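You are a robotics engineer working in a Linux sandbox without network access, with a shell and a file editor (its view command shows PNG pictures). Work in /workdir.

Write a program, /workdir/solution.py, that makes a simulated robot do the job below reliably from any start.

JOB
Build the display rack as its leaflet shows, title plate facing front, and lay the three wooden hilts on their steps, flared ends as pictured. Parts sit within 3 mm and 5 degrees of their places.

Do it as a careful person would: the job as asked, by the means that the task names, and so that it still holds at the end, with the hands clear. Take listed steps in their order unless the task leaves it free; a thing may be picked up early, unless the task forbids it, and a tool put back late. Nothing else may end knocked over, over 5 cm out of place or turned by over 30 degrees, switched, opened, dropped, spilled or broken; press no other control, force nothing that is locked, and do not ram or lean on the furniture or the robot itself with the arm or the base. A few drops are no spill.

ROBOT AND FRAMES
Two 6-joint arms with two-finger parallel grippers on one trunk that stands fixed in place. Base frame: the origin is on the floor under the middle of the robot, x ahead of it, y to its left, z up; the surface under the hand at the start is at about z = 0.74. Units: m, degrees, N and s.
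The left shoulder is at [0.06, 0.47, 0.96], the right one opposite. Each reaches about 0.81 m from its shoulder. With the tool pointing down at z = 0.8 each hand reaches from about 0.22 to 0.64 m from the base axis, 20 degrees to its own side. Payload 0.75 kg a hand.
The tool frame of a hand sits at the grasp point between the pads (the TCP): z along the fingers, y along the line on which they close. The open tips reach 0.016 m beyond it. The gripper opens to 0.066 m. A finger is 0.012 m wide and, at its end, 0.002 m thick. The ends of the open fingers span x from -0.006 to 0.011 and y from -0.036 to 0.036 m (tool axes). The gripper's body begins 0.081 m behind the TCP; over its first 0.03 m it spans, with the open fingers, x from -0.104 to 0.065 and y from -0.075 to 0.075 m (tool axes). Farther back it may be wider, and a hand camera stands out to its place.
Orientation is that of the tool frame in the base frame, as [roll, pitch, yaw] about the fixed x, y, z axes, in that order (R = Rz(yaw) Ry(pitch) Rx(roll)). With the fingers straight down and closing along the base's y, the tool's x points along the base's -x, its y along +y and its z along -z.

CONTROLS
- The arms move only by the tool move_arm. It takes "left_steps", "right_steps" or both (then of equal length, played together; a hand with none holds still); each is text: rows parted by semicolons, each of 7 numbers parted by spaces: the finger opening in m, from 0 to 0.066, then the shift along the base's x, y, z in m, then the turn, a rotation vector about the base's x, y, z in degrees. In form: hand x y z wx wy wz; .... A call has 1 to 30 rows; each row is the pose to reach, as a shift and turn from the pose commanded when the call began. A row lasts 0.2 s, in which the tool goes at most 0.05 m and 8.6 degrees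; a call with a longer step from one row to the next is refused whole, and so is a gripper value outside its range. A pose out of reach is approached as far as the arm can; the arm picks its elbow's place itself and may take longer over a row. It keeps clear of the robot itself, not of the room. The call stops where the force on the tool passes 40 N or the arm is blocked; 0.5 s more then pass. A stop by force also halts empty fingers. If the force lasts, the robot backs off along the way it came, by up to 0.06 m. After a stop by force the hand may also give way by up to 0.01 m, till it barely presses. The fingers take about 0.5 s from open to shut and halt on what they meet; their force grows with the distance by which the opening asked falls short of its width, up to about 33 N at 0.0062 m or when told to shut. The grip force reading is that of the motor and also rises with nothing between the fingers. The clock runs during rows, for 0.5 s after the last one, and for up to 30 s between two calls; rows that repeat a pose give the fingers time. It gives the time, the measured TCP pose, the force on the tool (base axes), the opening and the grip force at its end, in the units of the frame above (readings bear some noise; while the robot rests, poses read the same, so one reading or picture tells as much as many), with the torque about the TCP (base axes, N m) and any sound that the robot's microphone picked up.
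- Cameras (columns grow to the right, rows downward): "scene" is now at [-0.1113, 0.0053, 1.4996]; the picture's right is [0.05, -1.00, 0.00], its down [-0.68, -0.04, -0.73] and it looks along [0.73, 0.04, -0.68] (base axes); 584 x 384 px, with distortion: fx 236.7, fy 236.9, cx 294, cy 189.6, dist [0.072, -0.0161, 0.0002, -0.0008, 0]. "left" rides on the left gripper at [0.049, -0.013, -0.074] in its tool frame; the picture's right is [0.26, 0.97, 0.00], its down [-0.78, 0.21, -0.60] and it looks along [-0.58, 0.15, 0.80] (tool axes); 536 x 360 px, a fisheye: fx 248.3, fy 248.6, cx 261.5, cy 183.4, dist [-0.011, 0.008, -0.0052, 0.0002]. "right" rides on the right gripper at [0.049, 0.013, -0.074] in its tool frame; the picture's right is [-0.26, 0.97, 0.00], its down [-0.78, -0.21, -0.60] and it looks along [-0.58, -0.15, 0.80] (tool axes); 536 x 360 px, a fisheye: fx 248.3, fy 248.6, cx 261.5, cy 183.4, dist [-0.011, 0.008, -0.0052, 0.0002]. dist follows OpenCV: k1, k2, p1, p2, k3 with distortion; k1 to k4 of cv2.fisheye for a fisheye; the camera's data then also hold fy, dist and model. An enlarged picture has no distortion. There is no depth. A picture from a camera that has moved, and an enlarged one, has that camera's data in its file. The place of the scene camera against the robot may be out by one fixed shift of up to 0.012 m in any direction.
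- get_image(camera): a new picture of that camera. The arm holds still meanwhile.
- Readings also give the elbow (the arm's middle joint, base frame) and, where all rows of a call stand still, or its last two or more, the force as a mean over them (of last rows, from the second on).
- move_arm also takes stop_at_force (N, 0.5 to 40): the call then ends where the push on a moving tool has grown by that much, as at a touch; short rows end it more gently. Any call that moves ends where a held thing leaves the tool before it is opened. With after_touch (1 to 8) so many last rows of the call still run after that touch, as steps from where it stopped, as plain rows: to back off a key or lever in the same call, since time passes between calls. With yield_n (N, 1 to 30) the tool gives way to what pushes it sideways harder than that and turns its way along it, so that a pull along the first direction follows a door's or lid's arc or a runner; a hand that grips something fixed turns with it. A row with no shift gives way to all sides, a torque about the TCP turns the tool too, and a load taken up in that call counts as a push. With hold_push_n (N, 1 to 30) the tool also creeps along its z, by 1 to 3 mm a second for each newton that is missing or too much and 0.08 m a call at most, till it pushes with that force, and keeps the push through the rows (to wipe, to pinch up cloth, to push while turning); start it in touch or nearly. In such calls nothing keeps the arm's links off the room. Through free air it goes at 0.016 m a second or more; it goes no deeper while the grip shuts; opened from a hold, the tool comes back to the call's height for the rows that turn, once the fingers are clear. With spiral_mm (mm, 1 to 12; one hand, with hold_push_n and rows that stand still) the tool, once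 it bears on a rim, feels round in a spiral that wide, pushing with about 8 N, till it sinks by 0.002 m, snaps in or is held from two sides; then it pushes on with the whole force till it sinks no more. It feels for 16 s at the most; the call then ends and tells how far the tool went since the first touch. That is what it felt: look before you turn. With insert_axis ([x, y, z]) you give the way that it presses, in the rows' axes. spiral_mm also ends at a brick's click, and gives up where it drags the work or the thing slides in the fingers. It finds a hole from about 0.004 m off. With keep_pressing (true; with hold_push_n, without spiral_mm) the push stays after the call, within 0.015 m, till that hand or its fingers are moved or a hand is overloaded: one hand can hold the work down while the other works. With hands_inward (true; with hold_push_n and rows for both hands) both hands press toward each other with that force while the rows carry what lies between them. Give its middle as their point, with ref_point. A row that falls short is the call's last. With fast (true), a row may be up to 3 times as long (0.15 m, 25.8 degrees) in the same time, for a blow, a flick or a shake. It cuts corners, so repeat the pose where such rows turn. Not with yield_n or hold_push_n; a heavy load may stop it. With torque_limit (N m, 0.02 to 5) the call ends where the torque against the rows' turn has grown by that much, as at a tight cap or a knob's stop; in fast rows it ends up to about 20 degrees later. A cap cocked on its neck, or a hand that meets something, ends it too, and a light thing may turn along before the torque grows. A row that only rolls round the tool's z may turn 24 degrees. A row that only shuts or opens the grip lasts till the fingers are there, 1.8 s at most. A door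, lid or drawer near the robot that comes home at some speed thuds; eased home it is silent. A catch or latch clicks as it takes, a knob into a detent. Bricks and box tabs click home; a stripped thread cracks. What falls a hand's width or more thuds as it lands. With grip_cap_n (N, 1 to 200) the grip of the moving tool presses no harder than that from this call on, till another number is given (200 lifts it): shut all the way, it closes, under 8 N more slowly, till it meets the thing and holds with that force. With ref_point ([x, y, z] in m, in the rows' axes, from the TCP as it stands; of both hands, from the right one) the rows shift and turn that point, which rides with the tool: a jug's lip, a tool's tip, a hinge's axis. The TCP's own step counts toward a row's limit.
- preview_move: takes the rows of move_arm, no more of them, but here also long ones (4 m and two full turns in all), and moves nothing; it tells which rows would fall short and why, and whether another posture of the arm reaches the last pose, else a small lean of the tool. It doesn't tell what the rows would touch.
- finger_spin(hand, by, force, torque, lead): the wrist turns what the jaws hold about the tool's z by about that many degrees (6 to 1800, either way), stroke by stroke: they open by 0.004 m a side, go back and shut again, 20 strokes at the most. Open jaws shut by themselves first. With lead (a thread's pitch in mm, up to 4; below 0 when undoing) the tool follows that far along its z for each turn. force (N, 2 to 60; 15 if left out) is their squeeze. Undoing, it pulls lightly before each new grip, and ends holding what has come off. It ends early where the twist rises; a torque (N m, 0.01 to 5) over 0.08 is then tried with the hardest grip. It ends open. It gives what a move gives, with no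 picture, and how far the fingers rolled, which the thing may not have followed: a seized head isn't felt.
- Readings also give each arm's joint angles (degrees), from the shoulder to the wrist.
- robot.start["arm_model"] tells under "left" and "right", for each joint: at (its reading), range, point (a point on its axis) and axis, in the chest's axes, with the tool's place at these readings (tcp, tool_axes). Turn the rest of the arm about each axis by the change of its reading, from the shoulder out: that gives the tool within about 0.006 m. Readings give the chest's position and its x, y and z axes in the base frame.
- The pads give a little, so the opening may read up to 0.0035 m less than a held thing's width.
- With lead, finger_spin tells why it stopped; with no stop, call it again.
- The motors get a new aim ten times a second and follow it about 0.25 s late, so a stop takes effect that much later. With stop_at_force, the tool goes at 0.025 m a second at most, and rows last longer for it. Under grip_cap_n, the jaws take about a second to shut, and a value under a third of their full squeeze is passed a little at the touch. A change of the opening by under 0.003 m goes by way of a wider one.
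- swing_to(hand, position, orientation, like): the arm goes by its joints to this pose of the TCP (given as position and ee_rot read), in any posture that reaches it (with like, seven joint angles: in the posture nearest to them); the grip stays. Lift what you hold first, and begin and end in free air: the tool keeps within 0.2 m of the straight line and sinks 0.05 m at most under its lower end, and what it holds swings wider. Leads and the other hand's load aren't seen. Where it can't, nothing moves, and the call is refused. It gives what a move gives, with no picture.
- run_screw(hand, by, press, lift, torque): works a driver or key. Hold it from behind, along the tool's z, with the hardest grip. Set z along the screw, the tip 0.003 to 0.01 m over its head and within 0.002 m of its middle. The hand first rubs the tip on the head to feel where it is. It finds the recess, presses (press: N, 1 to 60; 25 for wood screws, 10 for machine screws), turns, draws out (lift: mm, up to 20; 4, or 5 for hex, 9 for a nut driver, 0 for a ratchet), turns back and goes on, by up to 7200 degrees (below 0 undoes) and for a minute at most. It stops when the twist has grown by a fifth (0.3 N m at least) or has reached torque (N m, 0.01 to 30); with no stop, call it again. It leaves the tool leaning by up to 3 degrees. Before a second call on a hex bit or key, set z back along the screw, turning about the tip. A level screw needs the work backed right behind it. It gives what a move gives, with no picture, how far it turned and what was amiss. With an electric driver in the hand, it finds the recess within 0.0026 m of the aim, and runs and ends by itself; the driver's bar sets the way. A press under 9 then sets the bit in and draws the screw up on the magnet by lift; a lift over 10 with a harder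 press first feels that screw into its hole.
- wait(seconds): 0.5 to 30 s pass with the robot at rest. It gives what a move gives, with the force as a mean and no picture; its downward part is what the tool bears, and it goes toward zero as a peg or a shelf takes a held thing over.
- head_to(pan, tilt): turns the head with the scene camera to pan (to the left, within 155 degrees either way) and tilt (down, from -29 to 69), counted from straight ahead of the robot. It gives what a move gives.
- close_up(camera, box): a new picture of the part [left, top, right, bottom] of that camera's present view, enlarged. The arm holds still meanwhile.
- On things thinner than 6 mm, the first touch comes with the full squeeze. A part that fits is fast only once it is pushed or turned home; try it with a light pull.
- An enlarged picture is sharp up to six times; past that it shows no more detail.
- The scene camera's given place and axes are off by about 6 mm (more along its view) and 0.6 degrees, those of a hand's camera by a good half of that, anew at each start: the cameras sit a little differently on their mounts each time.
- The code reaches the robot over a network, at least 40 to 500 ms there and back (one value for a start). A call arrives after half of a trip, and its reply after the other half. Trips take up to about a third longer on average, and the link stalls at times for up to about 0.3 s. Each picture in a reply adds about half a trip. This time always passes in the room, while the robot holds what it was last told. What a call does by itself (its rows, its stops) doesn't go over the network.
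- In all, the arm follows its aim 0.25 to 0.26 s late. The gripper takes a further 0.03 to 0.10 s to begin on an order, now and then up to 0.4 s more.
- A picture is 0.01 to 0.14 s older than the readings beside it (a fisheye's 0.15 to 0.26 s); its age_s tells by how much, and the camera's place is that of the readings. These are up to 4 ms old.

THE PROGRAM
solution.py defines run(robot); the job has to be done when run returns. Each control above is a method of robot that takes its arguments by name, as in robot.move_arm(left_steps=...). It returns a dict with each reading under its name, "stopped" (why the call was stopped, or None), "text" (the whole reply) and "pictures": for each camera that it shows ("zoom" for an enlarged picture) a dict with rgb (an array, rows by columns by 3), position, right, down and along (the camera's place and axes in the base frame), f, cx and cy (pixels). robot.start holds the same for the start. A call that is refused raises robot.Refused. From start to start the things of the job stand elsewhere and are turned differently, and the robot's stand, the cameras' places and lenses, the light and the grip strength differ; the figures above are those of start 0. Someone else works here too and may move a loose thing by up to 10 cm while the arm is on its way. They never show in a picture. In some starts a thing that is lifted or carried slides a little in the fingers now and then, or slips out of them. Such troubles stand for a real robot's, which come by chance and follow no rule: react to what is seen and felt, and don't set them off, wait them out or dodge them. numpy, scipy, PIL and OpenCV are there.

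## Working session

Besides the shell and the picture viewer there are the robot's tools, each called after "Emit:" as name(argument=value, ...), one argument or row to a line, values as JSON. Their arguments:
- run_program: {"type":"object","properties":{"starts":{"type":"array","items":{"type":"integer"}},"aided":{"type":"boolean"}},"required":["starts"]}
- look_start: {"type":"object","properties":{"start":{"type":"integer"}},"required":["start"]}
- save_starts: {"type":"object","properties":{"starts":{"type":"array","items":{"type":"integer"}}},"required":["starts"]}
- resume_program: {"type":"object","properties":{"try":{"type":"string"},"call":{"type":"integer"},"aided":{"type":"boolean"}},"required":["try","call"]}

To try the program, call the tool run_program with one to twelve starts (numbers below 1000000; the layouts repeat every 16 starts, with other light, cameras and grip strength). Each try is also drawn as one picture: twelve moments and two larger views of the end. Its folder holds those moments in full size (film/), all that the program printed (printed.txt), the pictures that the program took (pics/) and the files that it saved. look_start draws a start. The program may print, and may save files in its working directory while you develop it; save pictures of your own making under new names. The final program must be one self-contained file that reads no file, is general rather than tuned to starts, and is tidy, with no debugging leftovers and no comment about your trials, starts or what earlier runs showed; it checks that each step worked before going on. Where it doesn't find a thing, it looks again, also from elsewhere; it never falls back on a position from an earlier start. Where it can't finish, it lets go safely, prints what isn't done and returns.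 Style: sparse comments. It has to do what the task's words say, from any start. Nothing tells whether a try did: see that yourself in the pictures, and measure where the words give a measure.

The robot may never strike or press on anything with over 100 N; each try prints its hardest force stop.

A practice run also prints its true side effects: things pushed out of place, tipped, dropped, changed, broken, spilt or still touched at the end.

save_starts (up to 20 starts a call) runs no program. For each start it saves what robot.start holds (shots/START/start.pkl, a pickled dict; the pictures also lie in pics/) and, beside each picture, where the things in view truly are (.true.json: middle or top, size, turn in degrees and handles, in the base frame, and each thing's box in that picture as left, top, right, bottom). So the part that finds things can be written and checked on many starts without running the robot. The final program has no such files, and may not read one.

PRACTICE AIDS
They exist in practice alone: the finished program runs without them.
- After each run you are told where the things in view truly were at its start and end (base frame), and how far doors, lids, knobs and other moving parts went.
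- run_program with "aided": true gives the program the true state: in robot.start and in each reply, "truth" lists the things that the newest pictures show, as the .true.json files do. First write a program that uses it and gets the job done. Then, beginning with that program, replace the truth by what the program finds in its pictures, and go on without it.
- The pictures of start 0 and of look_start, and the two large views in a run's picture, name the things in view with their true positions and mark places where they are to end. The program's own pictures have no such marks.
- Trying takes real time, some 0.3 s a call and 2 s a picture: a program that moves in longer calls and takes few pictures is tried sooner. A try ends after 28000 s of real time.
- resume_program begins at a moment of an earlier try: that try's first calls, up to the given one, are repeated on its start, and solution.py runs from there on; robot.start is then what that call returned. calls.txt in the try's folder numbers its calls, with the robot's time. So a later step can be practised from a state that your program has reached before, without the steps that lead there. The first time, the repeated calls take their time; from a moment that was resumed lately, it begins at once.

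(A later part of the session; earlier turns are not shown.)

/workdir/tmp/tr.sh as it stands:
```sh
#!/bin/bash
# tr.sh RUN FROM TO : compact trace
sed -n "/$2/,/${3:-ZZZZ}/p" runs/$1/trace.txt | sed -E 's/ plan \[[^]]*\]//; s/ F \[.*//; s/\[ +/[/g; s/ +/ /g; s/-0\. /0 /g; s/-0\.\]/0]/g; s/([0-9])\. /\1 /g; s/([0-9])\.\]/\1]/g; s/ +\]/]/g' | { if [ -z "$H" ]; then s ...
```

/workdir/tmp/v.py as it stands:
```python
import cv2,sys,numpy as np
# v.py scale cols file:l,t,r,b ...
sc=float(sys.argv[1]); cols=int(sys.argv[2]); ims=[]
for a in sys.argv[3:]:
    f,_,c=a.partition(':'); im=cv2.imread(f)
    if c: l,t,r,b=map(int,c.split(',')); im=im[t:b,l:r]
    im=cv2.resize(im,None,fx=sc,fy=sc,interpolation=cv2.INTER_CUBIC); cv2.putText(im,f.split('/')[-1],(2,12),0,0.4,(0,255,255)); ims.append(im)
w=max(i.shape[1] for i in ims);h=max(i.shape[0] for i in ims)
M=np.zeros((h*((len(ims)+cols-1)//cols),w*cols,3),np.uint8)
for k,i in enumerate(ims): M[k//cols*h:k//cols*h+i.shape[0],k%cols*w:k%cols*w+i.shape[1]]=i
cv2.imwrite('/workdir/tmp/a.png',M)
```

```bash
cd /workdir; W=260 tmp/tr.sh 027_start43 '===== right peg' '===== left peg'; echo; W=260 tmp/tr.sh 027_start60 '===== right saddle of step 1' '===== left saddle of step 3'; for s in 43 47 53 60; do head -1 runs/027_start$s/trace.txt; done
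```

```text
===== right peg 270
-- state 270 right peg t=429
 look 275 l q0.65/449 cam [0.5 1.2 -0.6] | peg m0.59 0.59/53 [-0.6 -1 -1.6 1.8 0 0]
 hunt 4.9s []
 look 277 l q0.62/416 cam [-0.7 1.3 0.1] | peg m0.70 0.70/46 [-0.1 0.5 0.1 -1.2 -0.2 0]
 close_on 277 left peg tilt 45 az -93 camz -1.0 at [0 -1 52] w 14.8 centre [-12.8 177.8 28.5]
 closed 281 width 13.5 off [0.72 -0.24 0.93 -0.18 0.01 0.08]
 look 284 l q0.71/476 cam [-0.6 0.5 1.4] | peg m0.71 0.77/23 [-0.7 -0.9 0.6 0.8 0.6 0.1]
-- state 284 right peg t=468
 hand_over 284 [-97 -77 124] tilt 74 az -84 camz -0.6
 look 286 l q0.63/447 cam [-1 1.4 -1.3] | peg m0.70 0.73/24 [-0.1 -0.3 0.1 -0.3 -0.3 0]
 shifted in hand m0.74 [0 0 1.8 -1.2 -1 0]
 look 289 r q0.73/650 cam [-0.2 0.1 0.3] | peg m0.82 0.82/60 [-0.8 0.6 0 0.7 1 0]
 look 291 r q0.71/591 cam [-0.4 -0.2 0] | peg m0.75 0.75/60 [0.1 -0.1 0.3 0.4 0.5 0]
 close_on 291 right peg tilt 71 az 29 camz -0.4 at [0 1 36] w 11.3 centre [-122.6 -57 135.6]
 TROUBLE 297 the peg wasn't caught [24.9, 13.5]
 closed 297 width 24.9 off [-37.53 -19.56 15.42 0.16 -0.13 0.32]
-- state 297 right peg t=501
 hand_over 297 [-163 -65 112] tilt 68 az -109 camz -0.6
 look 301 l q0.59/274 cam [-0.3 0.1 -0.2] | peg m0.41 0.41/27 [0.4 -0.7 0.3 0.2 -0.5 0]
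 shifted in hand m0.57 [-1.7 -5.9 8.7 -17.9 6.8 -0.2]
 look 303 r q0.61/314 cam [1 0.9 -0.5] | peg m0.19 0.20/64 [2.5 1.7 -1.9 -0.1 -1.9 0]
 look 306 r q0.63/308 cam [0.3 -0.3 0.4] | peg m0.30 0.30/68 [0 2.9 1.9 0.9 -2.1 0]
 TROUBLE 308 the peg wasn't caught [24.9, 13.5]
 put_down 308
-- state 314 right peg t=552
 look 317 l q0.67/384 cam [-0.1 -0.3 -1.3] | peg m0.68 0.68/67 [-0.1 0.3 0.1 -0.2 0.4 0]
 look 319 l q0.63/345 cam [-1 -0.6 1.3] | peg m0.73 0.73/62 [0.3 0 -0.1 -0.6 0.6 0]
 close_on 319 left peg tilt 44 az 55 camz -1.0 at [0 1 22] w 20.8 centre [71.8 413.3 29.9]
 closed 323 width 19.8 off [1.59 0.08 -0.19 0.04 -0.16 -0.08]
 look 326 l q0.68/251 cam [-0.4 -0.7 1.4] | peg m0.64 0.64/54 [0.4 -0.7 1 1.2 1.5 0.1]
-- state 326 right peg t=573
 hand_over 326 [-101 -37 124] tilt 71 az -25 camz -0.7
 look 328 l q0.65/572 cam [0.2 0.1 -1.6] | peg m0.63 0.63/53 [-0.1 0.1 0.2 0.1 0.1 0]
 look 330 r q0.70/452 cam [0.7 -1.8 -0.7] | peg m0.75 0.75/53 [-1.7 -0.5 -1 -1 0.3 0]
 look 333 r q0.71/401 cam [-0.7 -1.5 0.3] | peg m0.80 0.80/57 [-0.1 -0.4 -0.1 0.4 -0.4 0]
 close_on 333 right peg tilt 76 az 86 camz -0.4 at [-1 -1 53] w 14.8 centre [-124.2 -44 141.3]
 closed 337 width 12.9 off [0.51 0.92 -0.34 0.14 0.09 0.1]
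 look 343 r q0.72/480 cam [-0.3 -1.3 0.1] | peg m0.70 0.70/40 [0.5 0.4 -0.2 0.2 -0.5 0]
-- state 343 right peg t=613
 set_in 343 right peg right tilt 60 az 90 camz -0.9 [27 57 55 68 55 81]
 look 347 r q0.74/649 0.80/890 0.69/964 cam [-0.4 -1.6 0.8] | peg m0.76 0.76/40 0.70/56 0.80/63 [0.3 -0.1 0.3 0.1 0 0.1]| host 0.76/482 [13.8 -70 19.5] roll -0.3
 look 352 r q0.75/628 0.79/894 0.69/906 cam [-0.1 -0.5 0.2] | peg m0.66 0.51/40 0.75/54 0.72/27 [0.2 0.1 -0.8 0.1 0.5 0]| host 0.77/492 [13.8 -70.1 19.5] roll -0.3
 inch 353 h 4.5->4.6 aim [-0.4 -0.7 0] err [-0.5 0.5 0] rot [-0.2 -0.5 -0.2]
 inch 354 h 2.0->2.7 aim [-0.1 -0.2 0] err [-1.3 0.1 0] rot [-0.2 -0.4 -0.1]
 PUSH 355 h -4.5->-0.3 aim [0 0 0] err [-0.6 1.2 0] rot [0.1 -0.2 -0.2]
 STIR 356 h -5.0 err [-0.9 0.9 0]
 look 361 r q0.78/693 0.78/850 0.68/868 cam [-0.1 -0.7 -0.3] | peg m0.70 0.66/32 0.78/42 0.35/5 [-0.6 0 -0.3 -0.1 1.3 0]| host 0.81/615 [13.3 -70 19.5] roll -0.3
 home 361 True [0.22 -0.07 0.19 -0.73 -0.43 -0.9] w 12.9
 look 367 r q0.75/742 0.79/876 0.68/918 cam [-0.4 -0.4 -0.2] | peg m0.70 0.64/59 0.71/57 0.84/19 [-0.2 -1.2 -0.2 1.4 -0.4 0]| host 0.80/631 [13.5 -70.1 19.5] roll -0.2
 result [-0.2 0.1 0.03 -0.26 0.99 -1.24] merit 0.70
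===== left peg 367

===== right saddle of step 1 514
-- state 514 right saddle of step 1 t=944
 look 517 l q0.75/472 cam [-0.3 0.6 -1.7] | saddle m0.78 0.78/71 [-0.6 0 0.9 -0.6 0.5 -0.2]
 look 519 l q0.74/453 cam [-1.7 0.7 1.2] | saddle m0.73 0.73/101 [0 0 0.1 0.3 0 0.3]
 close_on 519 left saddle tilt 30 az 34 camz -1.0 at [-1 0 5] w 16 centre [-6.5 398.2 16.4]
 closed 523 width 15.3 off [0.02 2.25 -0.7 -0.01 -0.13 -0.09]
 look 526 l q0.70/347 cam [-0.2 -0.3 1.5] | saddle m0.62 0.62/85 [0 0 0.8 -0.4 0.3 0.2]
-- state 526 right saddle of step 1 t=973
 hand_over 526 [-99 46 132] tilt 34 az -120 camz -0.9
 look 529 l q0.68/371 cam [1.2 1.1 -1] | saddle m0.60 0.60/87 [-0.1 -0.2 0.2 0.1 0.5 -0.6]
 look 532 r q0.75/404 cam [-0.5 -0.5 0.1] | saddle m0.81 0.81/43 [-0.3 0.1 -3.1 0 -0.3 1]
 look 535 r q0.74/354 cam [-0.5 -0.4 -0.4] | saddle m0.68 0.68/55 [0.4 -0.1 -0.1 0.1 -0.3 -0.9]
 close_on 535 right saddle tilt 36 az 119 camz -1.0 at [14 0 7] w 16 centre [-101.3 44.3 135.2]
 TROUBLE 541 the saddle wasn't caught [30.2, 15.6]
 closed 541 width 30.2 off [13.24 -21.86 36.06 0.11 -0.17 -0.03]
-- state 541 right saddle of step 1 t=1014
 hand_over 541 [-100 44 129] tilt 34 az -120 camz -0.9
 look 545 l q0.70/357 cam [-0.1 1.4 2.4] | saddle m0.63 0.63/87 [0 0.1 2.4 -0.3 0.4 0.7]
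 shifted in hand m0.63 [0 0.1 2.4 -0.3 0.4 0.7]
 look 547 r q0.70/494 cam [0.4 1.3 -1.2] | saddle m0.76 0.76/52 [-0.5 -0.4 -1.6 0.8 -0.7 0.4]
 look 549 r q0.66/466 cam [0 -1.2 0.1] | saddle m0.65 0.65/58 [-0.1 -0.2 0.4 0.2 -0.3 0]
 close_on 549 right saddle tilt 35 az 119 camz -0.3 at [14 0 7] w 16 centre [-98.2 41 139.4]
 TROUBLE 555 the saddle wasn't caught [30.4, 15.3]
 closed 555 width 30.4 off [12.51 -22.73 36.98 0.32 0.18 -0.64]
 put_down 555
-- state 560 right saddle of step 1 t=1060
 look 564 l q0.74/362 cam [-0.5 0.9 -2.3] | saddle m0.77 0.77/65 [-2.1 0 3 -0.3 0.5 -0.2]
 look 566 l q0.75/339 cam [-0.5 0.1 1.7] | saddle m0.74 0.74/79 [0.7 0 -1.1 0 0.7 -0.2]
 close_on 566 left saddle tilt 29 az 13 camz -1.0 at [-1 0 5] w 16 centre [53.2 385.1 17]
 closed 570 width 15.3 off [-0.46 -1.12 -0.08 -0.05 0.18 -0.16]
 look 573 l q0.77/340 cam [-0.2 0.5 1.2] | saddle m0.74 0.74/81 [0.2 0.1 -0.1 -0.2 -0.1 -0.1]
-- state 573 right saddle of step 1 t=1086
 hand_over 573 [-99 45 132] tilt 35 az -120 camz -0.9
 look 576 l q0.76/339 cam [-1 0.9 1.5] | saddle m0.73 0.73/81 [0 0 0 -0.1 0.2 0.2]
 look 579 r q0.74/421 cam [-1.4 -0.5 -1.6] | saddle m0.83 0.83/49 [0.2 -1.8 -1.5 0.1 -0.5 0.6]
 look 582 r q0.74/369 cam [0.1 -0.7 1.1] | saddle m0.74 0.74/60 [0.7 0 1 -0.3 -0.1 -0.3]
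 close_on 582 right saddle tilt 35 az 121 camz -1.0 at [14 0 7] w 16 centre [-97.7 41.5 135.8]
 closed 586 width 15.0 off [0.48 -0.1 2.01 0.22 -0.08 -0.1]
 look 592 r q0.77/401 cam [-0.1 -1.4 0.6] | saddle m0.72 0.72/89 [0.3 0.2 -0.1 -0.3 0.7 0.2]
-- state 592 right saddle of step 1 t=1133
 set_in 592 right saddle of step 1 right tilt 29 az -2 camz -1.0 [57 31 99 -39 41 -94]
 look 597 r q0.69/848 0.81/531 0.65/1373 cam [-0.9 0.2 0.5] | saddle m0.69 0.69/91 0.00/0 0.70/60 [-0.9 -0.1 0.8 -0.5 2.3 0.2]
 shifted in hand m0.69 [-0.9 -0.1 0.8 -0.5 2.3 0.2]
 look 602 r q0.68/701 0.82/575 0.65/1268 cam [-0.4 0.1 0.4] | saddle m0.65 0.63/92 0.00/0 0.67/61 [0.3 0 0.3 -0.4 -0.2 0]
 inch 603 h 4.5->3.4 aim [-0.4 0.7 0] err [-0.3 -1.1 0] rot [-0.7 -0.3 0.4]
 inch 604 h 2.0->1.7 aim [-0.1 0.2 0] err [0.1 -0.5 0] rot [-0.6 -0.3 0.5]
 PUSH 605 h -4.5->-0.4 aim [0 0 0] err [0.9 0 0] rot [-0.4 -0.5 0.2]
 STIR 606 h -3.1 err [0.1 -1.1 0]
 look 611 r q0.67/577 0.80/637 0.66/1206 cam [-0.4 0.4 0.1] | saddle m0.72 0.69/93 0.00/0 0.79/47 [0 0.1 -0.3 -0.1 0 -0.2]
 home 611 True [0.21 0.48 -0.04 0.02 -0.78 0.85] w 15.0
 look 617 r q0.67/759 0.81/631 0.66/1330 cam [-0.1 0.3 -0.4] | saddle m0.76 0.72/65 0.00/0 0.80/77 [0.2 -0.5 -0.4 0.2 0.3 -0.3]
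 result [0.33 0.54 -0.26 -0.28 -0.47 0.4] merit 0.76
===== left saddle of step 3 617
  hunt 27.9s [('title plate', 0.86, [-153, 0, 16], 0), ('upright', 0.77, [58, 215, 53], 0), ('red hilt', 0.72, [29, -310, 22], 90), ('brown hilt', 0.7, [-122, -310, 22], 90), ('upright', 0.67, [58, 285, 53], 0), ('cream hilt', 0.6, [-46, -310, 21], 89), ('peg', 0.86, [72, 413, 30], 0), ('rail', 0.84, [141, -374, 7], 0), ('saddle', 0.81, [-62, 474, -4], 90), ('peg', 0.8, [-12, 178, 30], 0), ('saddle', 0.73, [-150, 388, 15], 0), ('saddle', 0.72, [175, 383, 16], 0), ('saddle', 0.71, [-40, 394, 15], 0), ('saddle', 0.7, [27, 378, 15], 0)]
  hunt 19.3s [('title plate', 0.9, [-153, 0, 16], 0), ('rail', 0.85, [113, -305, 17], 0), ('upright', 0.79, [58, 215, 53], 0), ('brown hilt', 0.75, [-122, -310, 22], 90), ('red hilt', 0.74, [29, -310, 22], 90), ('upright', 0.73, [58, 285, 53], 0), ('cream hilt', 0.66, [-46, -310, 22], 90), ('peg', 0.88, [-94, 304, 30], 0), ('peg', 0.86, [140, 394, 30], 0), ('saddle', 0.86, [-147, 400, 15], 0), ('saddle', 0.79, [-87, 379, 15], 0), ('saddle', 0.75, [-30, 364, 16], 0), ('saddle', 0.75, [-28, 445, -4], 90), ('saddle', 0.71, [158, 329, 15], 0)]
  hunt 34.7s [('title plate', 0.91, [-153, 0, 16], 0), ('rail', 0.86, [113, -306, 17], 1), ('upright', 0.79, [58, 215, 53], 1), ('upright', 0.77, [58, 285, 53], 1), ('red hilt', 0.76, [28, -310, 22], 90), ('cream hilt', 0.69, [-46, -310, 22], 90), ('saddle', 0.91, [-160, -77, 15], 0), ('peg', 0.9, [-55, 292, 30], 0), ('peg', 0.85, [75, 323, 30], 0), ('saddle', 0.8, [-69, 398, 15], 0), ('saddle', 0.78, [104, 414, 15], 0), ('saddle', 0.73, [-194, 386, 3], 0), ('saddle', 0.72, [-196, 254, 3], 0)]
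  hunt 28.1s [('title plate', 0.92, [-153, 0, 16], 0), ('upright', 0.77, [58, 215, 53], 0), ('upright', 0.76, [58, 285, 53], 0), ('red hilt', 0.73, [28, -310, 22], 90), ('brown hilt', 0.7, [-122, -310, 22], 90), ('cream hilt', 0.68, [-46, -310, 21], 90), ('peg', 0.9, [158, 344, 30], 0), ('saddle', 0.89, [-141, 105, 15], 0), ('peg', 0.89, [-151, 386, 30], 0), ('saddle', 0.86, [-163, 233, 15], 0), ('saddle', 0.84, [-64, 276, 15], 0), ('saddle', 0.83, [-6, 398, 16], 0), ('saddle', 0.82, [55, 386, 15], 0), ('rail', 0.82, [180, -306, 7], 0), ('saddle', 0.76, [130, 450, -4], 90)]
```

```bash
cd /workdir; cat src/e_arm.py
```

```text
# ---------------------------------------------------------------- one arm, calibrated by what its camera sees

FRICTION = np.radians([0.29, 0.28, 0.44, 0.12, 0.08, 0.22])
LOAD_FRICTION = np.radians([0, 0.073, 0, 0, 0, 0])
SAG = np.radians([0, 0.17, 0.2, 1.5, 0.8, 0])
WANDER, EMPTY = spread(0.6, 0.12), 0.9
DOWN = np.diag([-1.0, 1, -1])
FOREARM_SHAPE = Shape().block((-45, 45), (-35, 35), (-20, 310))
UPPER_ARM_SHAPE = Shape().block((-35, 85), (-40, 40), (0, 330))
HAND_POINTS = np.vstack([PALM_SHAPES[1].points, PALM_SHAPES[-1].points, FINGER_SHAPES[1].points + 0.02 * EY,
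                         FINGER_SHAPES[-1].points - 0.02 * EY, [(x, y, -HAND) for x in (-0.04, 0.04) for y in (-0.04, 0.04)]])


class Trouble(Exception):
    pass


class Arm:
    """Poses are in the kit's frame. The error state holds base, joint, local and mount offsets."""

    def __init__(self, robot, side, arms):
        self.robot, self.side, self.name, self.arms = robot, side, "left" if side > 0 else "right", arms
        arms[side] = self
        start = robot.start
        self.chain = Chain(start["arm_model"][self.name], start["chest position"])
        self.base, self.mount = np.eye(4), nominal_mount(side)
        self.told = [offset(self.mount, inv(read_pose(start, self.name)) @ camera_pose(start["pictures"][self.name]))]
        self.mount_quality = 0.4
        self.error = np.zeros(24)
        self.doubt = np.diag(np.r_[spread(9, 0.7), np.radians(np.full(6, 1.6)), WANDER, spread(0.5, 0.3)] ** 2)
        self.camera = Frame()
        self.tool = Frame(inv(self.mount), self.camera, PALM_SHAPES[side])
        self.fingers = [Frame(None, self.tool, FINGER_SHAPES[s], grow=0.8 * MM) for s in SIDES]
        self.held, self.q, self.opening, self.astray = None, None, WIDEST, True
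        self.bias, self.way = np.zeros(6), np.zeros(6)
        self.rest = self.solve(pose([0.2, 0.62 * side, 1.08], DOWN))
        self.read(start)
        self.whole = View(start["pictures"][self.name], self.camera)
        self.calibrate(self.whole)
        self.anchor()

    # -- model

    def calibrate(self, view):
        """Finds the camera's place on the hand from the empty fingers."""
        fingers = [Frame(f.T, self.tool, f.shape) for f in self.fingers]
        self.tool.T = inv(nominal_mount(self.side))
        self.tool.expect(carried(spread(3, 0.4), self.tool.T))
        quality = Fit([view], fingers, fingers, [self.tool]).search().refine().quality()[0]
        if quality > self.mount_quality:
            self.mount, self.mount_quality = inv(self.tool.T), quality
        self.tool.T = inv(nudge(self.mount, self.error[18:]))
        self.place(self.q)

    def camera_at(self, q, error=None):
        e = self.error if error is None else error
        pivot = pose(self.chain.shoulder)
        base = self.base @ nudge(pivot, e[:6]) @ inv(pivot)
        return nudge(nudge(base @ self.chain.fk(q + e[6:12]), e[12:18]) @ self.mount, e[18:])

    def tool_at(self, q):
        return self.camera_at(q) @ self.tool.T

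    def tool_for(self, X):
        """The tool's pose that puts the held part at X."""
        return X @ inv(self.held.T) @ self.tool.T

    def solve(self, T, margin=0.05):
        """Joint readings that put the tool there, with the wrist well off its singular posture."""
        e, pivot = self.error, pose(self.chain.shoulder)
        base = self.base @ nudge(pivot, e[:6]) @ inv(pivot)
        for q in self.chain.solutions(inv(base) @ T @ inv(nudge(np.eye(4), e[12:18])), margin):
            if q[4] > 0.1 + 2 * margin and q[2] > 0.3 + 2 * margin:
                return q - e[6:12] if self.room(q - e[6:12]) > 0.4 * margin else None
        return None

    def room(self, q):
        """How much nearer to its own trunk the robot would let the hand come."""
        x, y, z = apply(self.chain.fk(q), HAND_POINTS).T / MM
        r = np.hypot(x - 60, np.abs(y) - 470)
        beside, above = np.array([x - 171, x - 140, r - 101, r - 29]), z - np.array([[816], [875], [872], [991]])
        return (np.maximum(beside, above).min() - 26) * MM

    def overlook(self, point):
        """Turns the rest pose so that the camera sees this point between the fingers."""
        place = apply(self.base, [0.21, 0.6 * self.side, 1.17])
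        along = unit(point - place)
        right = unit(np.cross(EZ, along))
        q = self.solve(pose(place, rot(right, 12) @ np.c_[right, np.cross(along, right), along]) @ self.tool.T)
        self.rest = self.rest if q is None else q

    @property
    def resting(self):
        return np.abs(self.q - self.rest).max() < 0.1

    def sensitivity(self):
        T = self.camera_at(self.q)
        return np.array([offset(T, self.camera_at(self.q, self.error + d)) for d in np.eye(24) * 1e-5]).T / 1e-5

    def place(self, q):
        if self.q is not None:
            keep = np.ones(24)
            keep[12:18] = np.exp(-np.linalg.norm(q - self.q) / 0.5)
            self.error, self.doubt = self.error * keep, self.doubt * np.outer(keep, keep)
            self.doubt[12:18, 12:18] += np.diag((1 - keep[12:18] ** 2) * WANDER ** 2)
        self.q, self.camera.T = q, self.camera_at(q)

    def predict(self):
        self.J = self.sensitivity()
        self.expected = self.J @ self.doubt @ self.J.T + np.diag(spread(0.15, 0.04) ** 2)
        return self.camera.expect(self.expected, self.camera_at(self.q))

    def learn(self):
        gain = self.doubt @ self.J.T @ np.linalg.inv(self.expected)
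        self.error = self.error + gain @ offset(self.camera.mean, self.camera.T)
        self.doubt = self.doubt - gain @ (self.expected - self.camera.cov) @ gain.T
        self.tool.T = inv(nudge(self.mount, self.error[18:]))

    def hand(self, T, opening):
        return fingers_at(T, opening) + [(T, self.tool.shape)]

    def limbs(self, q):
        upper = self.base[:3, :3] @ rz(self.chain.way * q[0]) @ ry(q[1])
        shoulder = apply(self.base, self.chain.shoulder)
        return [(pose(shoulder + upper @ UPPER_ARM, upper @ ry(q[2])), FOREARM_SHAPE),
                (pose(shoulder, upper), UPPER_ARM_SHAPE)]

    def body(self, q, opening=None):
        T = self.tool_at(q)
        load = [(T @ inv(self.tool.world) @ self.held.world, self.held.shape)] if self.held else []
        return self.hand(T, self.width if opening is None else opening) + load + self.limbs(q)

    # -- controls

    def read(self, reply):
        self.width = reply[self.name + "_grip_width"] / MM
        for s, finger in zip(SIDES, self.fingers):
            finger.T = at(0, s * self.width / 2, 0)
        self.place(self.chain.from_reading(reply[self.name + "_joint angles"], read_pose(reply, self.name)))

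    def picture(self, focus=None):
        """A new view, enlarged round the focus if there is one. Its data also tell where the joints have come to rest."""
        if focus is None:
            picture = self.robot.get_image(camera=self.name)["pictures"][self.name]
        else:
            picture = self.robot.close_up(camera=self.name, box=self.whole.box(focus))["pictures"]["zoom"]
        read, nominal = self.chain.fk(self.q), nominal_mount(self.side)
        self.told.append(offset(nominal, inv(read) @ camera_pose(picture)))
        T = camera_pose(picture) @ inv(nudge(nominal, np.median(self.told, axis=0)))
        self.place(self.q + np.linalg.lstsq(self.chain.jacobian(self.q), offset(read, T), rcond=1e-3)[0])
        return View(picture, self.camera)

    def call(self, control, **arguments):
        try:
            reply = control(**arguments)
        except self.robot.Refused as refusal:
            self.astray = True
            raise Trouble("the %s arm refuses: %s" % (self.name, refusal))
        for arm in self.arms.values():
            arm.read(reply)
        return reply

    def anchor(self):
        """Makes the commanded pose a known one, where the arm is."""
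        self.way = np.zeros(6)
        for lift in (0, 0.005, 0.015, 0.03):
            q = self.q + self.lead(self.q, self.way) - [0, lift, 0, 0, 0, 0]
            self.aim = np.clip(q, self.chain.low + 0.002, self.chain.high - 0.002)
            T = self.chain.fk(self.aim)
            turn = Rotation.from_matrix(T[:3, :3]).as_euler("xyz", degrees=True)
            with contextlib.suppress(Trouble):
                self.call(self.robot.swing_to, hand=self.name, position=T[:3, 3].tolist(), orientation=turn.tolist(),
                          like=np.degrees(np.insert(self.aim, 2, 0)).tolist())
                self.astray = False
                return
        self.aim = self.q

    def send(self, aims, opening=None, **options):
        """Plays commanded joint angles as rows."""
        self.opening = self.opening if opening is None else opening
        for k in range(0, len(aims), 30):
            start, rows, batch = self.chain.fk(self.aim), [], aims[k:k + 30]
            for T in map(self.chain.fk, batch):
                row = np.r_[self.opening * MM, T[:3, 3] - start[:3, 3], np.degrees(logr(T[:3, :3] @ start[:3, :3].T))]
                rows.append(" ".join("%.6f" % v for v in row))
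            reply = self.call(self.robot.move_arm, **{self.name + "_steps": ";".join(rows)}, **options)
            self.aim = batch[-1]
            if reply["stopped"] or "out of reach" in reply["text"]:
                self.anchor()
                raise Trouble("the %s arm was stopped: %s" % (self.name, reply["stopped"] or "out of reach"))
            if self.held and self.width < EMPTY:
                raise Trouble("the %s slipped out" % self.held.name)

    def play(self, q):
        """The middle and the half width of the band in which a command leaves the joints standing."""
        T, axes, points = self.chain.links(q)
        weights = [(2, 7.8, blend(pose(points[1]), pose(points[2]), 0.75)[:3, 3]),
                   (3, 7.2, 0.38 * points[2] + 0.62 * points[3]), (6, 7.4, points[3] + 0.095 * T[:3, 2])]
        load = sum(w * (np.arange(6) < n) * np.cross(axes, p - points)[:, 2] for n, w, p in weights)
        return self.bias + SAG * load, FRICTION + LOAD_FRICTION * np.abs(load)

    def lead(self, q, way):
        """How far the command must lie from joints that last went that way."""
        middle, band = self.play(q)
        return middle + way * band

    def take_stock(self, since, learn=0.0):
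        """Notes where in their play the joints stand."""
        middle, band = self.play(self.q)
        pull = self.aim - self.q - middle
        driven = np.trunc(self.way) * (self.q - since) > np.radians(0.1)
        self.bias = np.clip(self.bias + learn * driven * (pull - self.way * band), -0.012, 0.012)
        self.way = np.where(driven, self.way, np.clip(pull / band, -1, 1))

    def follow(self, path, speed=1.0, rest=0, touching=False, **options):
        """Goes through joint readings, leading each joint by its friction and sag."""
        if self.astray:
            self.anchor()
        path = np.vstack([self.q, path])
        fine = np.vstack([np.linspace(a, b, 2 + int(np.abs(b - a).max() / 0.03))[1:] for a, b in zip(path, path[1:])])
        fine = np.vstack([self.q, fine])
        poses = [self.chain.fk(q) for q in fine]
        cost = [max(d / 0.036, a / 6.5) + 1e-6 for d, a in map(gap, poses, poses[1:])]
        cost = np.r_[0, np.cumsum(cost)] / speed
        s = np.linspace(0, 1, 2 + int(1.25 * cost[-1]))[1:]
        s = cost[-1] * (s - 0.4 * np.sin(2 * np.pi * s) / (2 * np.pi))
        farthest, since, aims = self.q, self.q, []
        for q in np.array([np.interp(s, cost, column) for column in fine.T]).T:
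            farthest = np.where(np.trunc(self.way) * (q - farthest) > 0, q, farthest)
            turns = np.abs(q - farthest) > np.radians(0.04)
            self.way = np.where(turns, np.sign(q - farthest), self.way)
            since, farthest = np.where(turns, farthest, since), np.where(turns, q, farthest)
            aims.append(q + self.lead(q, self.way))
        self.send(self.shorten(aims) + aims[-1:] * rest, **options)
        self.take_stock(since, 0 if touching else 0.3)

    def shorten(self, aims):
        rows = [self.aim]
        for aim in aims:
            d, a = gap(self.chain.fk(rows[-1]), self.chain.fk(aim))
            rows.extend(np.linspace(rows[-1], aim, 2 + int(max(d / 0.046, a / 8)))[1:])
        return rows[1:]

    def line(self, T, start=None, margin=0.0):
        """Joint readings along a straight way of the tool, or None."""
        A = self.tool_at(self.q) if start is None else start
        d, a = gap(A, T)
        path = [self.solve(blend(A, T, s), margin=margin) for s in np.linspace(0, 1, 2 + int(max(d / 0.012, a / 5)))[1:]]
        if any(q is None for q in path) or np.abs(np.diff(path, axis=0)).max(initial=0) > 0.7:
            return None
        return path

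    def glide(self, T, speed=0.4, **options):
        path = self.line(T)
        if path is None or np.abs(path[0] - self.q).max() > 0.7:
            raise Trouble("the %s arm can't get there in a straight line" % self.name)
        self.follow(path, speed, **options)

    def motion(self, q, point):
        """How a point that rides with the tool shifts and turns by the joints."""
        T, axes, points = self.chain.links(q + self.error[6:12])
        R = self.base[:3, :3]
        local = apply(inv(self.tool_at(q)), point)
        return np.vstack([R @ np.cross(axes, apply(T, local) - points).T, R @ axes.T])

    def inch(self, point, targets, way):
        """Takes a point that rides with the tool through places nearby and returns where it is due.

        The command only shifts, since any turn of it makes the tool waver, and the joints' play is allowed for.
        """
        rng, aims, T = np.random.default_rng(0), [], self.chain.fk(self.aim)
        motion, band = self.motion(self.q, point)[:3], self.play(self.q)[1]
        rates = np.linalg.inv(self.chain.jacobian(self.aim))[:, :3] @ T[:3, :3].T
        for target in targets:
            plain = best = (target - point) @ self.base[:3, :3]
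            for width in (1.5, 0.6, 0.2, 0.05):
                shifts = np.vstack([best, rng.normal(best, width * MM, (300, 3))])
                pull = self.way * band + shifts @ rates.T
                due = point + (pull - np.clip(pull, -band, band)) @ motion.T
                miss = (due - target) @ (np.eye(3) - 0.7 * np.outer(way, way))
                k = np.argmin((miss ** 2).sum(1) + 0.01 * ((shifts - plain) ** 2).sum(1))
                best = shifts[k]
            T, point, self.way = shifted(T, best), due[k], np.clip(pull[k] / band, -1, 1)
            aims.append(min(self.chain.solutions(T, -0.05), key=lambda q: np.abs(q - self.aim).sum()))
        since = self.q
        self.send(aims)
        self.take_stock(since)
        return point

    def stir(self, moves):
        """Goes through small moves of the tool, on top of whatever push the command holds."""
        T, start, last, aims = self.tool_at(self.q), self.q, self.q, []
        base = self.aim - self.lead(self.q, self.way)
        for q in (self.solve(move @ T, margin=0.0) for move in moves):
            if q is not None:
                self.way = np.where(np.abs(q - last) > np.radians(0.02), np.sign(q - last), self.way)
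                aims, last = aims + [base + q - start + self.lead(q, self.way)] * 2, q
        self.send(aims)

    def grip(self, opening):
        self.send([self.aim] * 2, opening)

    def relax(self):
        """Takes the push off what the tool bears on."""
        self.way = np.zeros(6)
        self.send(self.shorten([self.q + self.lead(self.q, self.way)]))

    def route(self, goal, obstacles, opening=None, margin=22 * MM):
        """Waypoints to the goal that keep clear: straight out of tight places, and over the top if need be."""
        def clearance(q):
            return obstacles.clearance(self.body(q, opening), min(self.room(q) + 4 * MM, 80 * MM), -6 * MM)

        def free(a, b):
            sweep, s = max(np.abs(b - a) @ [0.7, 0.7, 0.5, 0.25, 0.25, 0.12], 1e-6), 0.0
            while s < 1:
                room = clearance(a + s * (b - a))
                if room < need:
                    return False
                s += (room - need + 15 * MM) / sweep
            return True

        def exits(q):
            T, near = self.tool_at(q), clearance(q)
            inward = unit((apply(self.base, self.chain.shoulder) - T[:3, 3]) * [1, 1, 0])
            found = [([q], near)]
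            for length, way in itertools.product((0.04, 0.09, 0.16, 0.24), (EZ, -T[:3, 2], unit(EZ + inward))):
                path = self.line(shifted(T, length * way), T)
                if path is not None and np.abs(path[-1] - q).max() < 1.2:
                    rooms = [clearance(p) for p in path[::2] + path[-1:]]
                    if min(rooms) > min(near, margin) - 2.5 * MM:
                        found.append(([q] + path, rooms[-1]))
            return found

        starts, ends = exits(self.q), exits(goal)
        rng = np.random.default_rng(0)
        for need in (margin, margin / 2, margin / 5):
            pairs = [(a, b) for (a, room_a), (b, room_b) in itertools.product(starts, ends) if min(room_a, room_b) > need]
            for a, b in sorted(pairs, key=lambda p: len(p[0]) + len(p[1]))[:40]:
                if free(a[-1], b[-1]):
                    return a[1:] + b[::-1]
            for _ in range(60 if pairs else 0):
                a, b = pairs[rng.integers(len(pairs))]
                via = (a[-1] + b[-1]) / 2 + rng.normal([0, -0.5, 0, 0, 0, 0], 0.35)
                via = np.clip(via, np.maximum(self.chain.low + 0.1, [-9, -9, 0.5, -9, 0.3, -9]), self.chain.high - 0.1)
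                if clearance(via) > need and free(a[-1], via) and free(via, b[-1]):
                    return a[1:] + [via] + b[::-1]
        raise Trouble("the %s arm finds no clear way" % self.name)
```

```bash
cd /workdir; cat tmp/lg.py; ./py tmp/lg.py 027_start43 291 298; ./py tmp/lg.py 027_start60 535 542;  ./py tmp/lg.py 027_start60 549 556; ./py tmp/lg.py 027_start60 582 588
```

```text
import sys,pickle,numpy as np
np.set_printoptions(precision=3,suppress=True,linewidth=200)
L=pickle.load(open('runs/%s/log.pkl'%sys.argv[1],'rb')); a,b=int(sys.argv[2]),int(sys.argv[3])
for n,name,k,o in L:
    if a<=n<=b and name in('move_arm','swing_to'):
        side=k.get('hand') or ('left' if 'left_steps' in k else 'right'); rows=k.get(side+'_steps','').split(';')
        print(n,name,side,len(rows),rows[-1],'|',np.array(o[side+'_position']),np.round(o[side+'_joint angles']),o[side+'_grip_width'],np.round(o[side+'_contact_force']),o['stopped'])
292 move_arm right 1 0.025300 0.008550 0.005319 -0.003010 0.479500 0.640954 0.254651 | [0.356 0.002 0.896] [  71.   31.    0.  108. -118.   44. -102.] 0.0249 [-2. -5.  2.] None
293 move_arm right 1 0.025300 0.004349 0.002522 -0.001950 -0.376482 -0.191341 0.186279 | [0.359 0.005 0.895] [  70.   31.    0.  108. -118.   44. -102.] 0.0249 [-2. -6.  2.] None
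294 move_arm right 2 0.025300 0.002354 0.001101 -0.001334 -0.037615 0.044505 0.002468 | [0.362 0.007 0.894] [  70.   32.    0.  107. -118.   43. -102.] 0.0249 [-3. -5.  2.] None
295 move_arm right 2 0.000000 0.000000 0.000000 0.000000 0.000000 0.000000 0.000000 | [0.362 0.007 0.893] [  70.   32.    0.  107. -119.   43. -102.] 0.0178 [-1. -3.  2.] None
296 move_arm right 2 0.025300 0.000000 0.000000 0.000000 0.000000 0.000000 0.000000 | [0.362 0.007 0.893] [  70.   32.    0.  107. -118.   43. -102.] 0.0249 [ 0. -1. -1.] None
297 move_arm right 4 0.025300 -0.042317 -0.021252 0.021639 1.120015 0.301742 0.144529 | [ 0.324 -0.014  0.908] [  74.   26.    0.  115. -116.   46. -102.] 0.0249 [ 3.  6. -4.] None
298 move_arm right 30 0.025300 0.001115 -0.559445 0.136747 67.225261 36.126407 -138.996918 | [ 0.325 -0.57   1.052] [  -6.  -15.    0.  110.  -21.   87. -115.] 0.0249 [ 1.  0. -3.] None
536 move_arm right 2 0.030000 -0.003699 0.005421 -0.010083 -0.832107 -0.117992 -1.069766 | [ 0.359 -0.021  0.905] [ 44.  33.   0.  78.  39.  63. 124.] 0.0299 [1. 1. 3.] None
537 move_arm right 1 0.030000 0.000760 0.006705 0.000141 0.792499 -0.326910 -0.108282 | [ 0.357 -0.018  0.901] [ 45.  34.   0.  78.  40.  62. 124.] 0.0299 [-6. -6.  0.] None
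538 move_arm right 2 0.030000 -0.001135 0.001691 -0.003260 0.112033 -0.185252 0.441252 | [ 0.357 -0.015  0.897] [ 45.  34.   0.  78.  40.  62. 124.] 0.0299 [-6. -6.  1.] None
539 move_arm right 2 0.000000 0.000000 0.000000 0.000000 0.000000 0.000000 0.000000 | [ 0.357 -0.015  0.897] [ 45.  34.   0.  78.  40.  62. 124.] 0.02 [-4. -5.  0.] None
540 move_arm right 2 0.030000 0.000000 0.000000 0.000000 0.000000 0.000000 0.000000 | [ 0.357 -0.015  0.897] [ 45.  34.   0.  78.  40.  62. 124.] 0.0302 [ 0. -1. -1.] None
541 move_arm right 4 0.030000 0.017354 -0.027335 0.050562 0.732424 -1.250113 -0.694857 | [ 0.369 -0.038  0.934] [ 42.  30.   0.  78.  38.  67. 125.] 0.0302 [-0.  2. -5.] None
542 move_arm right 30 0.030000 -0.068351 -0.469895 0.155258 4.362444 -72.838162 136.188297 | [ 0.309 -0.505  1.11 ] [-22. -21.   0. 103.  18.  98. -73.] 0.0302 [ 5. -1.  3.] None
550 move_arm right 1 0.030000 -0.000263 0.008667 -0.001426 0.246754 -0.791844 -0.312754 | [ 0.362 -0.017  0.912] [ 45.  34.   0.  76.  38.  64. -56.] 0.0302 [-6. -7. -0.] None
551 move_arm right 1 0.030000 -0.004270 -0.000159 -0.009162 -0.660492 0.563116 -0.026255 | [ 0.361 -0.015  0.908] [ 45.  34.   0.  76.  38.  64. -56.] 0.0302 [1. 1. 3.] None
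552 move_arm right 2 0.030000 -0.001326 0.002091 -0.001925 0.163594 0.182825 -0.055562 | [ 0.36  -0.015  0.904] [ 45.  35.   0.  76.  38.  63. -56.] 0.0302 [-4. -3.  1.] None
553 move_arm right 2 0.000000 0.000000 0.000000 0.000000 0.000000 0.000000 0.000000 | [ 0.36  -0.013  0.904] [ 45.  35.   0.  76.  38.  63. -56.] 0.0192 [2. 0. 3.] None
554 move_arm right 2 0.030000 0.000000 0.000000 0.000000 0.000000 0.000000 0.000000 | [ 0.36  -0.013  0.904] [ 45.  35.   0.  76.  38.  63. -56.] 0.0304 [1. 2. 2.] None
555 move_arm right 4 0.030000 0.019408 -0.024496 0.055353 1.428727 -1.799105 -0.737854 | [ 0.373 -0.036  0.942] [ 42.  31.   0.  76.  37.  68. -55.] 0.0304 [-1.  1. -4.] None
556 move_arm left 20 0.000000 -0.051957 0.098203 -0.087062 -14.562922 -18.514413 -88.650036 | [0.312 0.109 0.835] [45. 41.  0. 78. 23. 84. 39.] 0.0153 [-6.  6.  2.] None
583 move_arm right 1 0.030000 -0.003104 0.005047 -0.007217 -0.253428 0.208124 -0.133938 | [ 0.361 -0.024  0.903] [ 44.  35.   0.  76.  38.  66. 124.] 0.0304 [-5. -5.  1.] None
584 move_arm right 1 0.030000 0.001784 0.006067 0.001006 0.586159 -0.557472 -0.464663 | [ 0.363 -0.019  0.902] [ 44.  35.   0.  75.  38.  65. 125.] 0.0304 [-3. -4.  1.] None
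585 move_arm right 2 0.030000 -0.003208 -0.000938 0.008451 0.691093 -0.876446 0.428851 | [ 0.362 -0.018  0.9  ] [ 44.  35.   0.  76.  38.  64. 124.] 0.0304 [ 9.  7. -1.] None
586 move_arm right 2 0.000000 0.000000 0.000000 0.000000 0.000000 0.000000 0.000000 | [ 0.361 -0.018  0.901] [ 44.  35.   0.  76.  39.  64. 124.] 0.015 [8. 6. 0.] None
587 move_arm left 1 0.000000 0.002105 0.000343 0.005648 -0.775563 -0.484494 0.082431 | [0.365 0.015 0.904] [ 44.  36.   0.  74.  41.  66. 124.] 0.0153 [ 0. -1. -1.] None
588 move_arm left 2 0.029300 0.000000 0.000000 0.000000 0.000000 0.000000 0.000000 | [0.364 0.013 0.905] [ 44.  36.   0.  74.  42.  66. 123.] 0.0294 [-1.  0. -1.] None
```

```bash
cd /workdir; rm -f tmp/a.png; ./py tmp/v.py 1.3 2 runs/027_start43/o_0291.jpg runs/027_start43/o_0301.jpg runs/027_start60/o_0535.jpg runs/027_start60/o_0582.jpg
```

```text
(no output)
```

View /workdir/tmp/a.png

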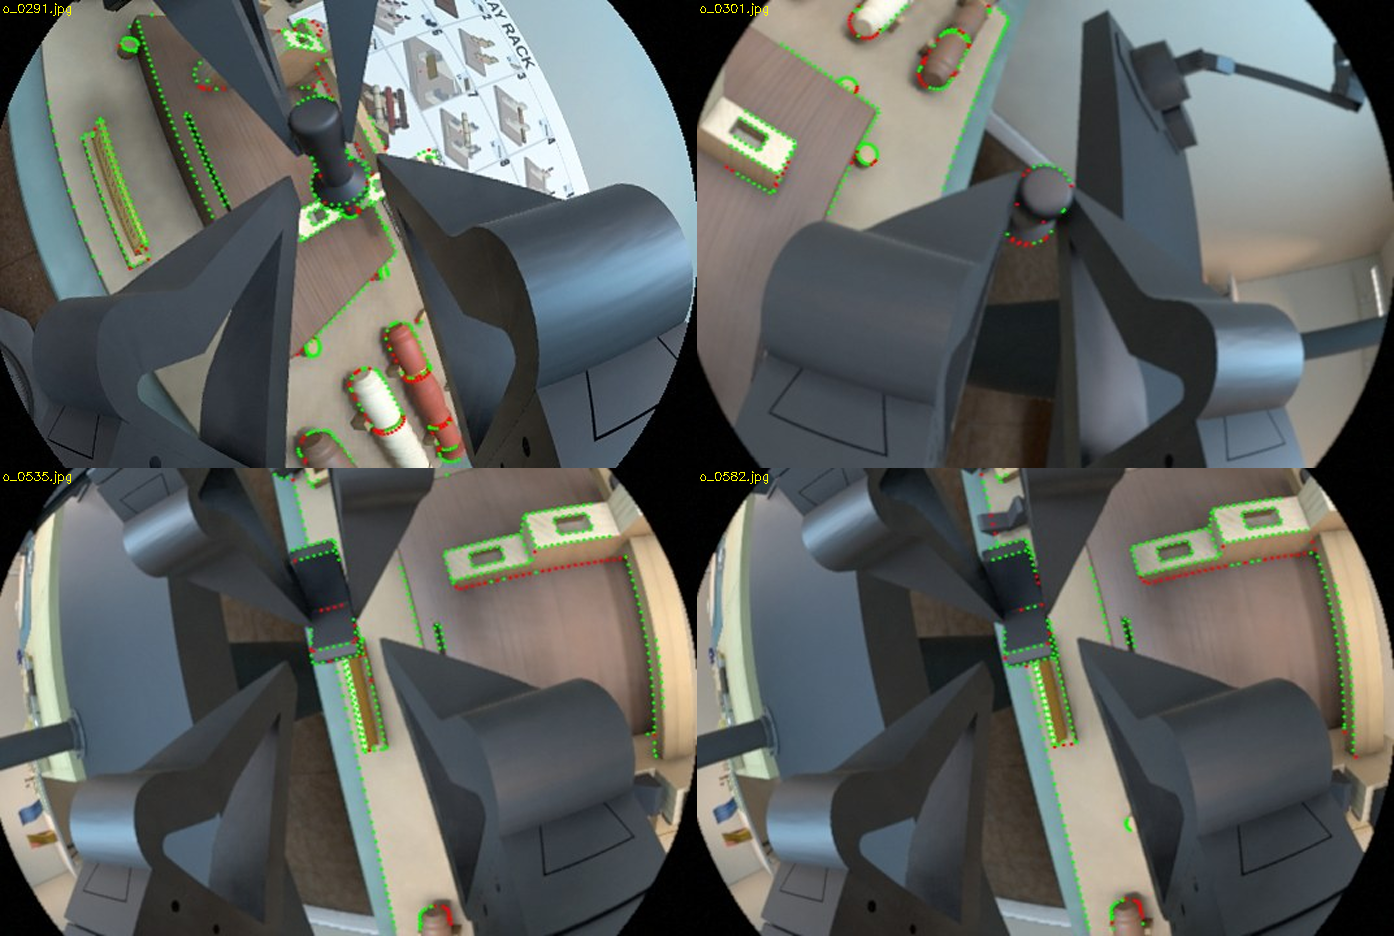

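```bash
cd /workdir; W=230 tmp/tr.sh 027_start53 '===== left saddle of step 2' '===== left saddle of step 1' | sed -E 's/ cam \[[^]]*\]//'
```

```text
===== left saddle of step 2 528
-- state 528 left saddle of step 2 t=1100
 look 531 l q0.70/315 | saddle m0.66 0.66/89 [-0.3 1.1 0.6 0.8 -0.2 0.3]
 look 533 l q0.69/329 | saddle m0.59 0.59/107 [0 0 -0.1 -0.2 0.1 0.1]
 close_on 533 left saddle tilt 31 az 176 camz -0.4 at [0 0 10] w 42 centre [-197 254.1 3.8]
 closed 537 width 40.8 off [-1.22 1.18 -0.13 0.21 0.06 -0.17]
 look 540 l q0.54/147 | saddle m0.05 0.49/114 [-0.4 0.8 0.4 -0.1 0 0.1]
-- state 540 left saddle of step 2 t=1145
 hand_over 540 [-76 82 145] tilt 78 az -77 camz -0.5
 look 543 l q0.66/953 | saddle m0.63 0.63/114 [-0.2 0.6 -0.5 -0.5 0.4 0.3]
 look 546 r q0.62/568 | saddle m0.50 0.50/64 [1 0.3 1.1 0.2 0.8 -0.1]
 look 549 r q0.61/547 | saddle m0.52 0.52/83 [0.7 0.1 -0.8 -1.2 0.7 0.2]
 close_on 549 right saddle tilt 79 az 78 camz -0.7 at [0 0 -7] w 9 centre [-72.4 88.2 142.4]
 closed 553 width 7.7 off [0.16 1.15 -0.06 -0.01 -0.09 0.08]
 look 558 r q0.64/476 | saddle m0.63 0.63/62 [-1 -0.1 0.9 -0.2 -1 0.3]
 shifted in hand m0.70 [-1.8 -0.3 1.9 0.2 -1.9 0.6]
-- state 558 left saddle of step 2 t=1202
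 hand_over 558 [-78 87 146] tilt 71 az 109 camz -0.7
 look 560 r q0.68/417 | saddle m0.42 0.42/60 [0.4 -0.2 -0.2 0.3 0.4 -0.5]
 look 562 l q0.65/543 | saddle m0.69 0.69/63 [0.7 1.4 -2.3 0 -0.2 0.5]
 look 564 l q0.68/487 | saddle m0.71 0.71/89 [0.1 0 -0.2 0.3 -0.4 -0.4]
 close_on 564 left saddle tilt 67 az -113 camz -0.1 at [-14 0 7] w 16 centre [-72.6 89 145.8]
 closed 568 width 15.1 off [0.39 -0.22 -0.24 0.07 0.26 0.03]
 look 574 l q0.72/494 | saddle m0.77 0.77/97 [-0.1 0.6 0.4 0.2 0.3 -0.2]
-- state 574 left saddle of step 2 t=1243
 set_in 574 left saddle of step 2 left tilt 44 az 0 camz -1.0 [62 55 55 -50 56 -98]
 look 579 l q0.71/834 0.72/601 0.68/1144 | saddle m0.68 0.74/99 0.00/0 0.55/43 [-0.3 0 0.7 0.1 1 -0.1]
 look 584 l q0.70/866 0.71/543 0.67/951 | saddle m0.70 0.79/98 0.00/0 0.52/39 [0 0 0.4 -0.1 -0.3 -0.1]
 inch 585 h 4.5->6.5 aim [-0.4 -0.7 0] err [-1.5 -2.4 0] rot [-0.1 -1 0]
 inch 586 h 2.0->2.0 aim [-0.1 -0.2 0] err [-3.1 -1.8 0] rot [0.1 -0.9 0.1]
 look 591 l q0.72/898 0.71/541 0.67/951 | saddle m0.73 0.79/99 0.00/0 0.57/37 [0 0 0.1 0 0.1 0]
 inch 592 h 4.5->5.5 aim [-0.4 -0.7 0] err [1.1 0.2 0] rot [0 -0.3 0.1]
 inch 593 h 2.0->3.7 aim [-0.1 -0.2 0] err [0.8 -0.3 0] rot [-0.1 -0.3 0]
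 PUSH 594 h -4.5->1.1 aim [0 0 0] err [1.9 -0.9 0] rot [-0.2 -0.8 -0.2]
 STIR 595 h 0.9 err [1 -1.2 0]
 look 600 l q0.72/909 0.71/543 0.66/966 | saddle m0.72 0.78/100 0.00/0 0.57/40 [0 0 0 -0.2 0.1 0]
 inch 601 h 4.5->4.0 aim [-0.3 0.1 0] err [1.2 -0.3 0] rot [-0.3 -0.3 -0.1]
 inch 602 h 2.0->2.9 aim [0 0.6 0] err [0.9 -0.7 0] rot [-0.3 -0.3 -0.1]
 PUSH 603 h -4.5->0.9 aim [0.1 0.7 0] err [2.1 -0.8 0] rot [-0.4 -0.8 -0.2]
 STIR 604 h 0.9 err [1.8 -1.6 0]
 look 609 l q0.70/868 0.70/524 0.67/947 | saddle m0.74 0.80/99 0.00/0 0.59/38 [0 0 0 0 0.2 0]
 inch 610 h 4.5->4.4 aim [0.3 -1.5 0] err [0.5 0.1 0] rot [1 -0.1 -0.1]
 inch 611 h 2.0->2.7 aim [0.5 -1 0] err [0.4 -0.5 0] rot [0.8 -0.2 0]
 PUSH 612 h -4.5->0.8 aim [0.6 -0.8 0] err [1.6 -0.8 0] rot [0.6 -0.6 0]
 STIR 613 h 1.0 err [2.5 -2.4 0]
 look 618 l q0.69/872 0.68/533 0.67/969 | saddle m0.66 0.65/84 0.00/0 0.67/39 [0 0 0.1 0.2 -0.1 -0.2]
 inch 619 h 4.5->6.2 aim [-1.7 -0.4 0] err [-0.4 -0.4 0] rot [0.2 -0.2 -0.2]
 inch 620 h 2.0->2.7 aim [-1.4 0 0] err [0.1 -0.2 0] rot [0.2 -0.2 -0.3]
 PUSH 621 h -4.5->0.7 aim [-1.3 0.2 0] err [1.3 -0.7 0] rot [-0.1 -0.6 -0.3]
 STIR 622 h 0.7 err [-0.6 -2.1 0]
 look 627 l q0.72/903 0.67/546 0.67/965 | saddle m0.73 0.79/99 0.00/0 0.59/38 [0 0 0 -0.1 0 0]
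 inch 628 h 4.5->4.9 aim [0.9 0.1 0] err [1.4 0.4 0] rot [-0.2 -0.2 0.2]
 inch 629 h 2.0->1.4 aim [1.2 0.6 0] err [1.1 0.3 0] rot [0 -0.1 0.1]
 PUSH 630 h -4.5->1.0 aim [1.3 0.8 0] err [1.6 -0.9 0] rot [-0.3 -0.5 0]
 STIR 631 h 0.9 err [2.4 -2.8 0]
 look 636 l q0.71/878 0.68/522 0.68/960 | saddle m0.76 0.79/99 0.00/0 0.69/38 [0 0 0 -0.1 0 0.1]
 inch 637 h 4.5->3.1 aim [-0.8 -2.3 0] err [0 0.4 0] rot [-0.1 0 -0.1]
 inch 638 h 2.0->2.7 aim [-0.5 -1.8 0] err [0.6 -0.6 0] rot [-0.3 -0.1 -0.2]
 PUSH 639 h -4.5->0.9 aim [-0.4 -1.6 0] err [1.9 -1 0] rot [-0.4 -0.6 -0.3]
 STIR 640 h 0.7 err [-1.1 -3.3 0]
 look 645 l q0.71/906 0.70/533 0.67/957 | saddle m0.74 0.77/88 0.00/0 0.70/37 [0 0.1 0 0 0.1 -0.1]
 inch 646 h 4.5->6.0 aim [-1.2 1 0] err [0.7 -0.3 0] rot [0.3 0 -0.1]
 inch 647 h 2.0->3.9 aim [-1 1.4 0] err [0.8 -0.8 0] rot [0.2 -0.1 0.1]
 PUSH 648 h -4.5->0.9 aim [-0.8 1.6 0] err [1.7 -1.5 0] rot [0 -0.6 -0.1]
 STIR 649 h -2.6 err [-1.7 0.3 0]
 look 654 l q0.67/847 0.67/577 0.66/858 | saddle m0.73 0.74/98 0.00/0 0.71/23 [0 -0.1 -0.3 0.2 -0.3 0.2]
 home 654 True [-0.21 -0.53 1.44 1.03 -1.46 -0.21] w 15.0
 look 660 l q0.72/928 0.67/546 0.67/1098 | saddle m0.70 0.73/71 0.00/0 0.67/87 [0.3 0 -1.4 -0.6 1.2 0]
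 result [-0.05 -0.02 0.3 0.37 -0.31 -0.03] merit 0.70
===== left saddle of step 1 660
```

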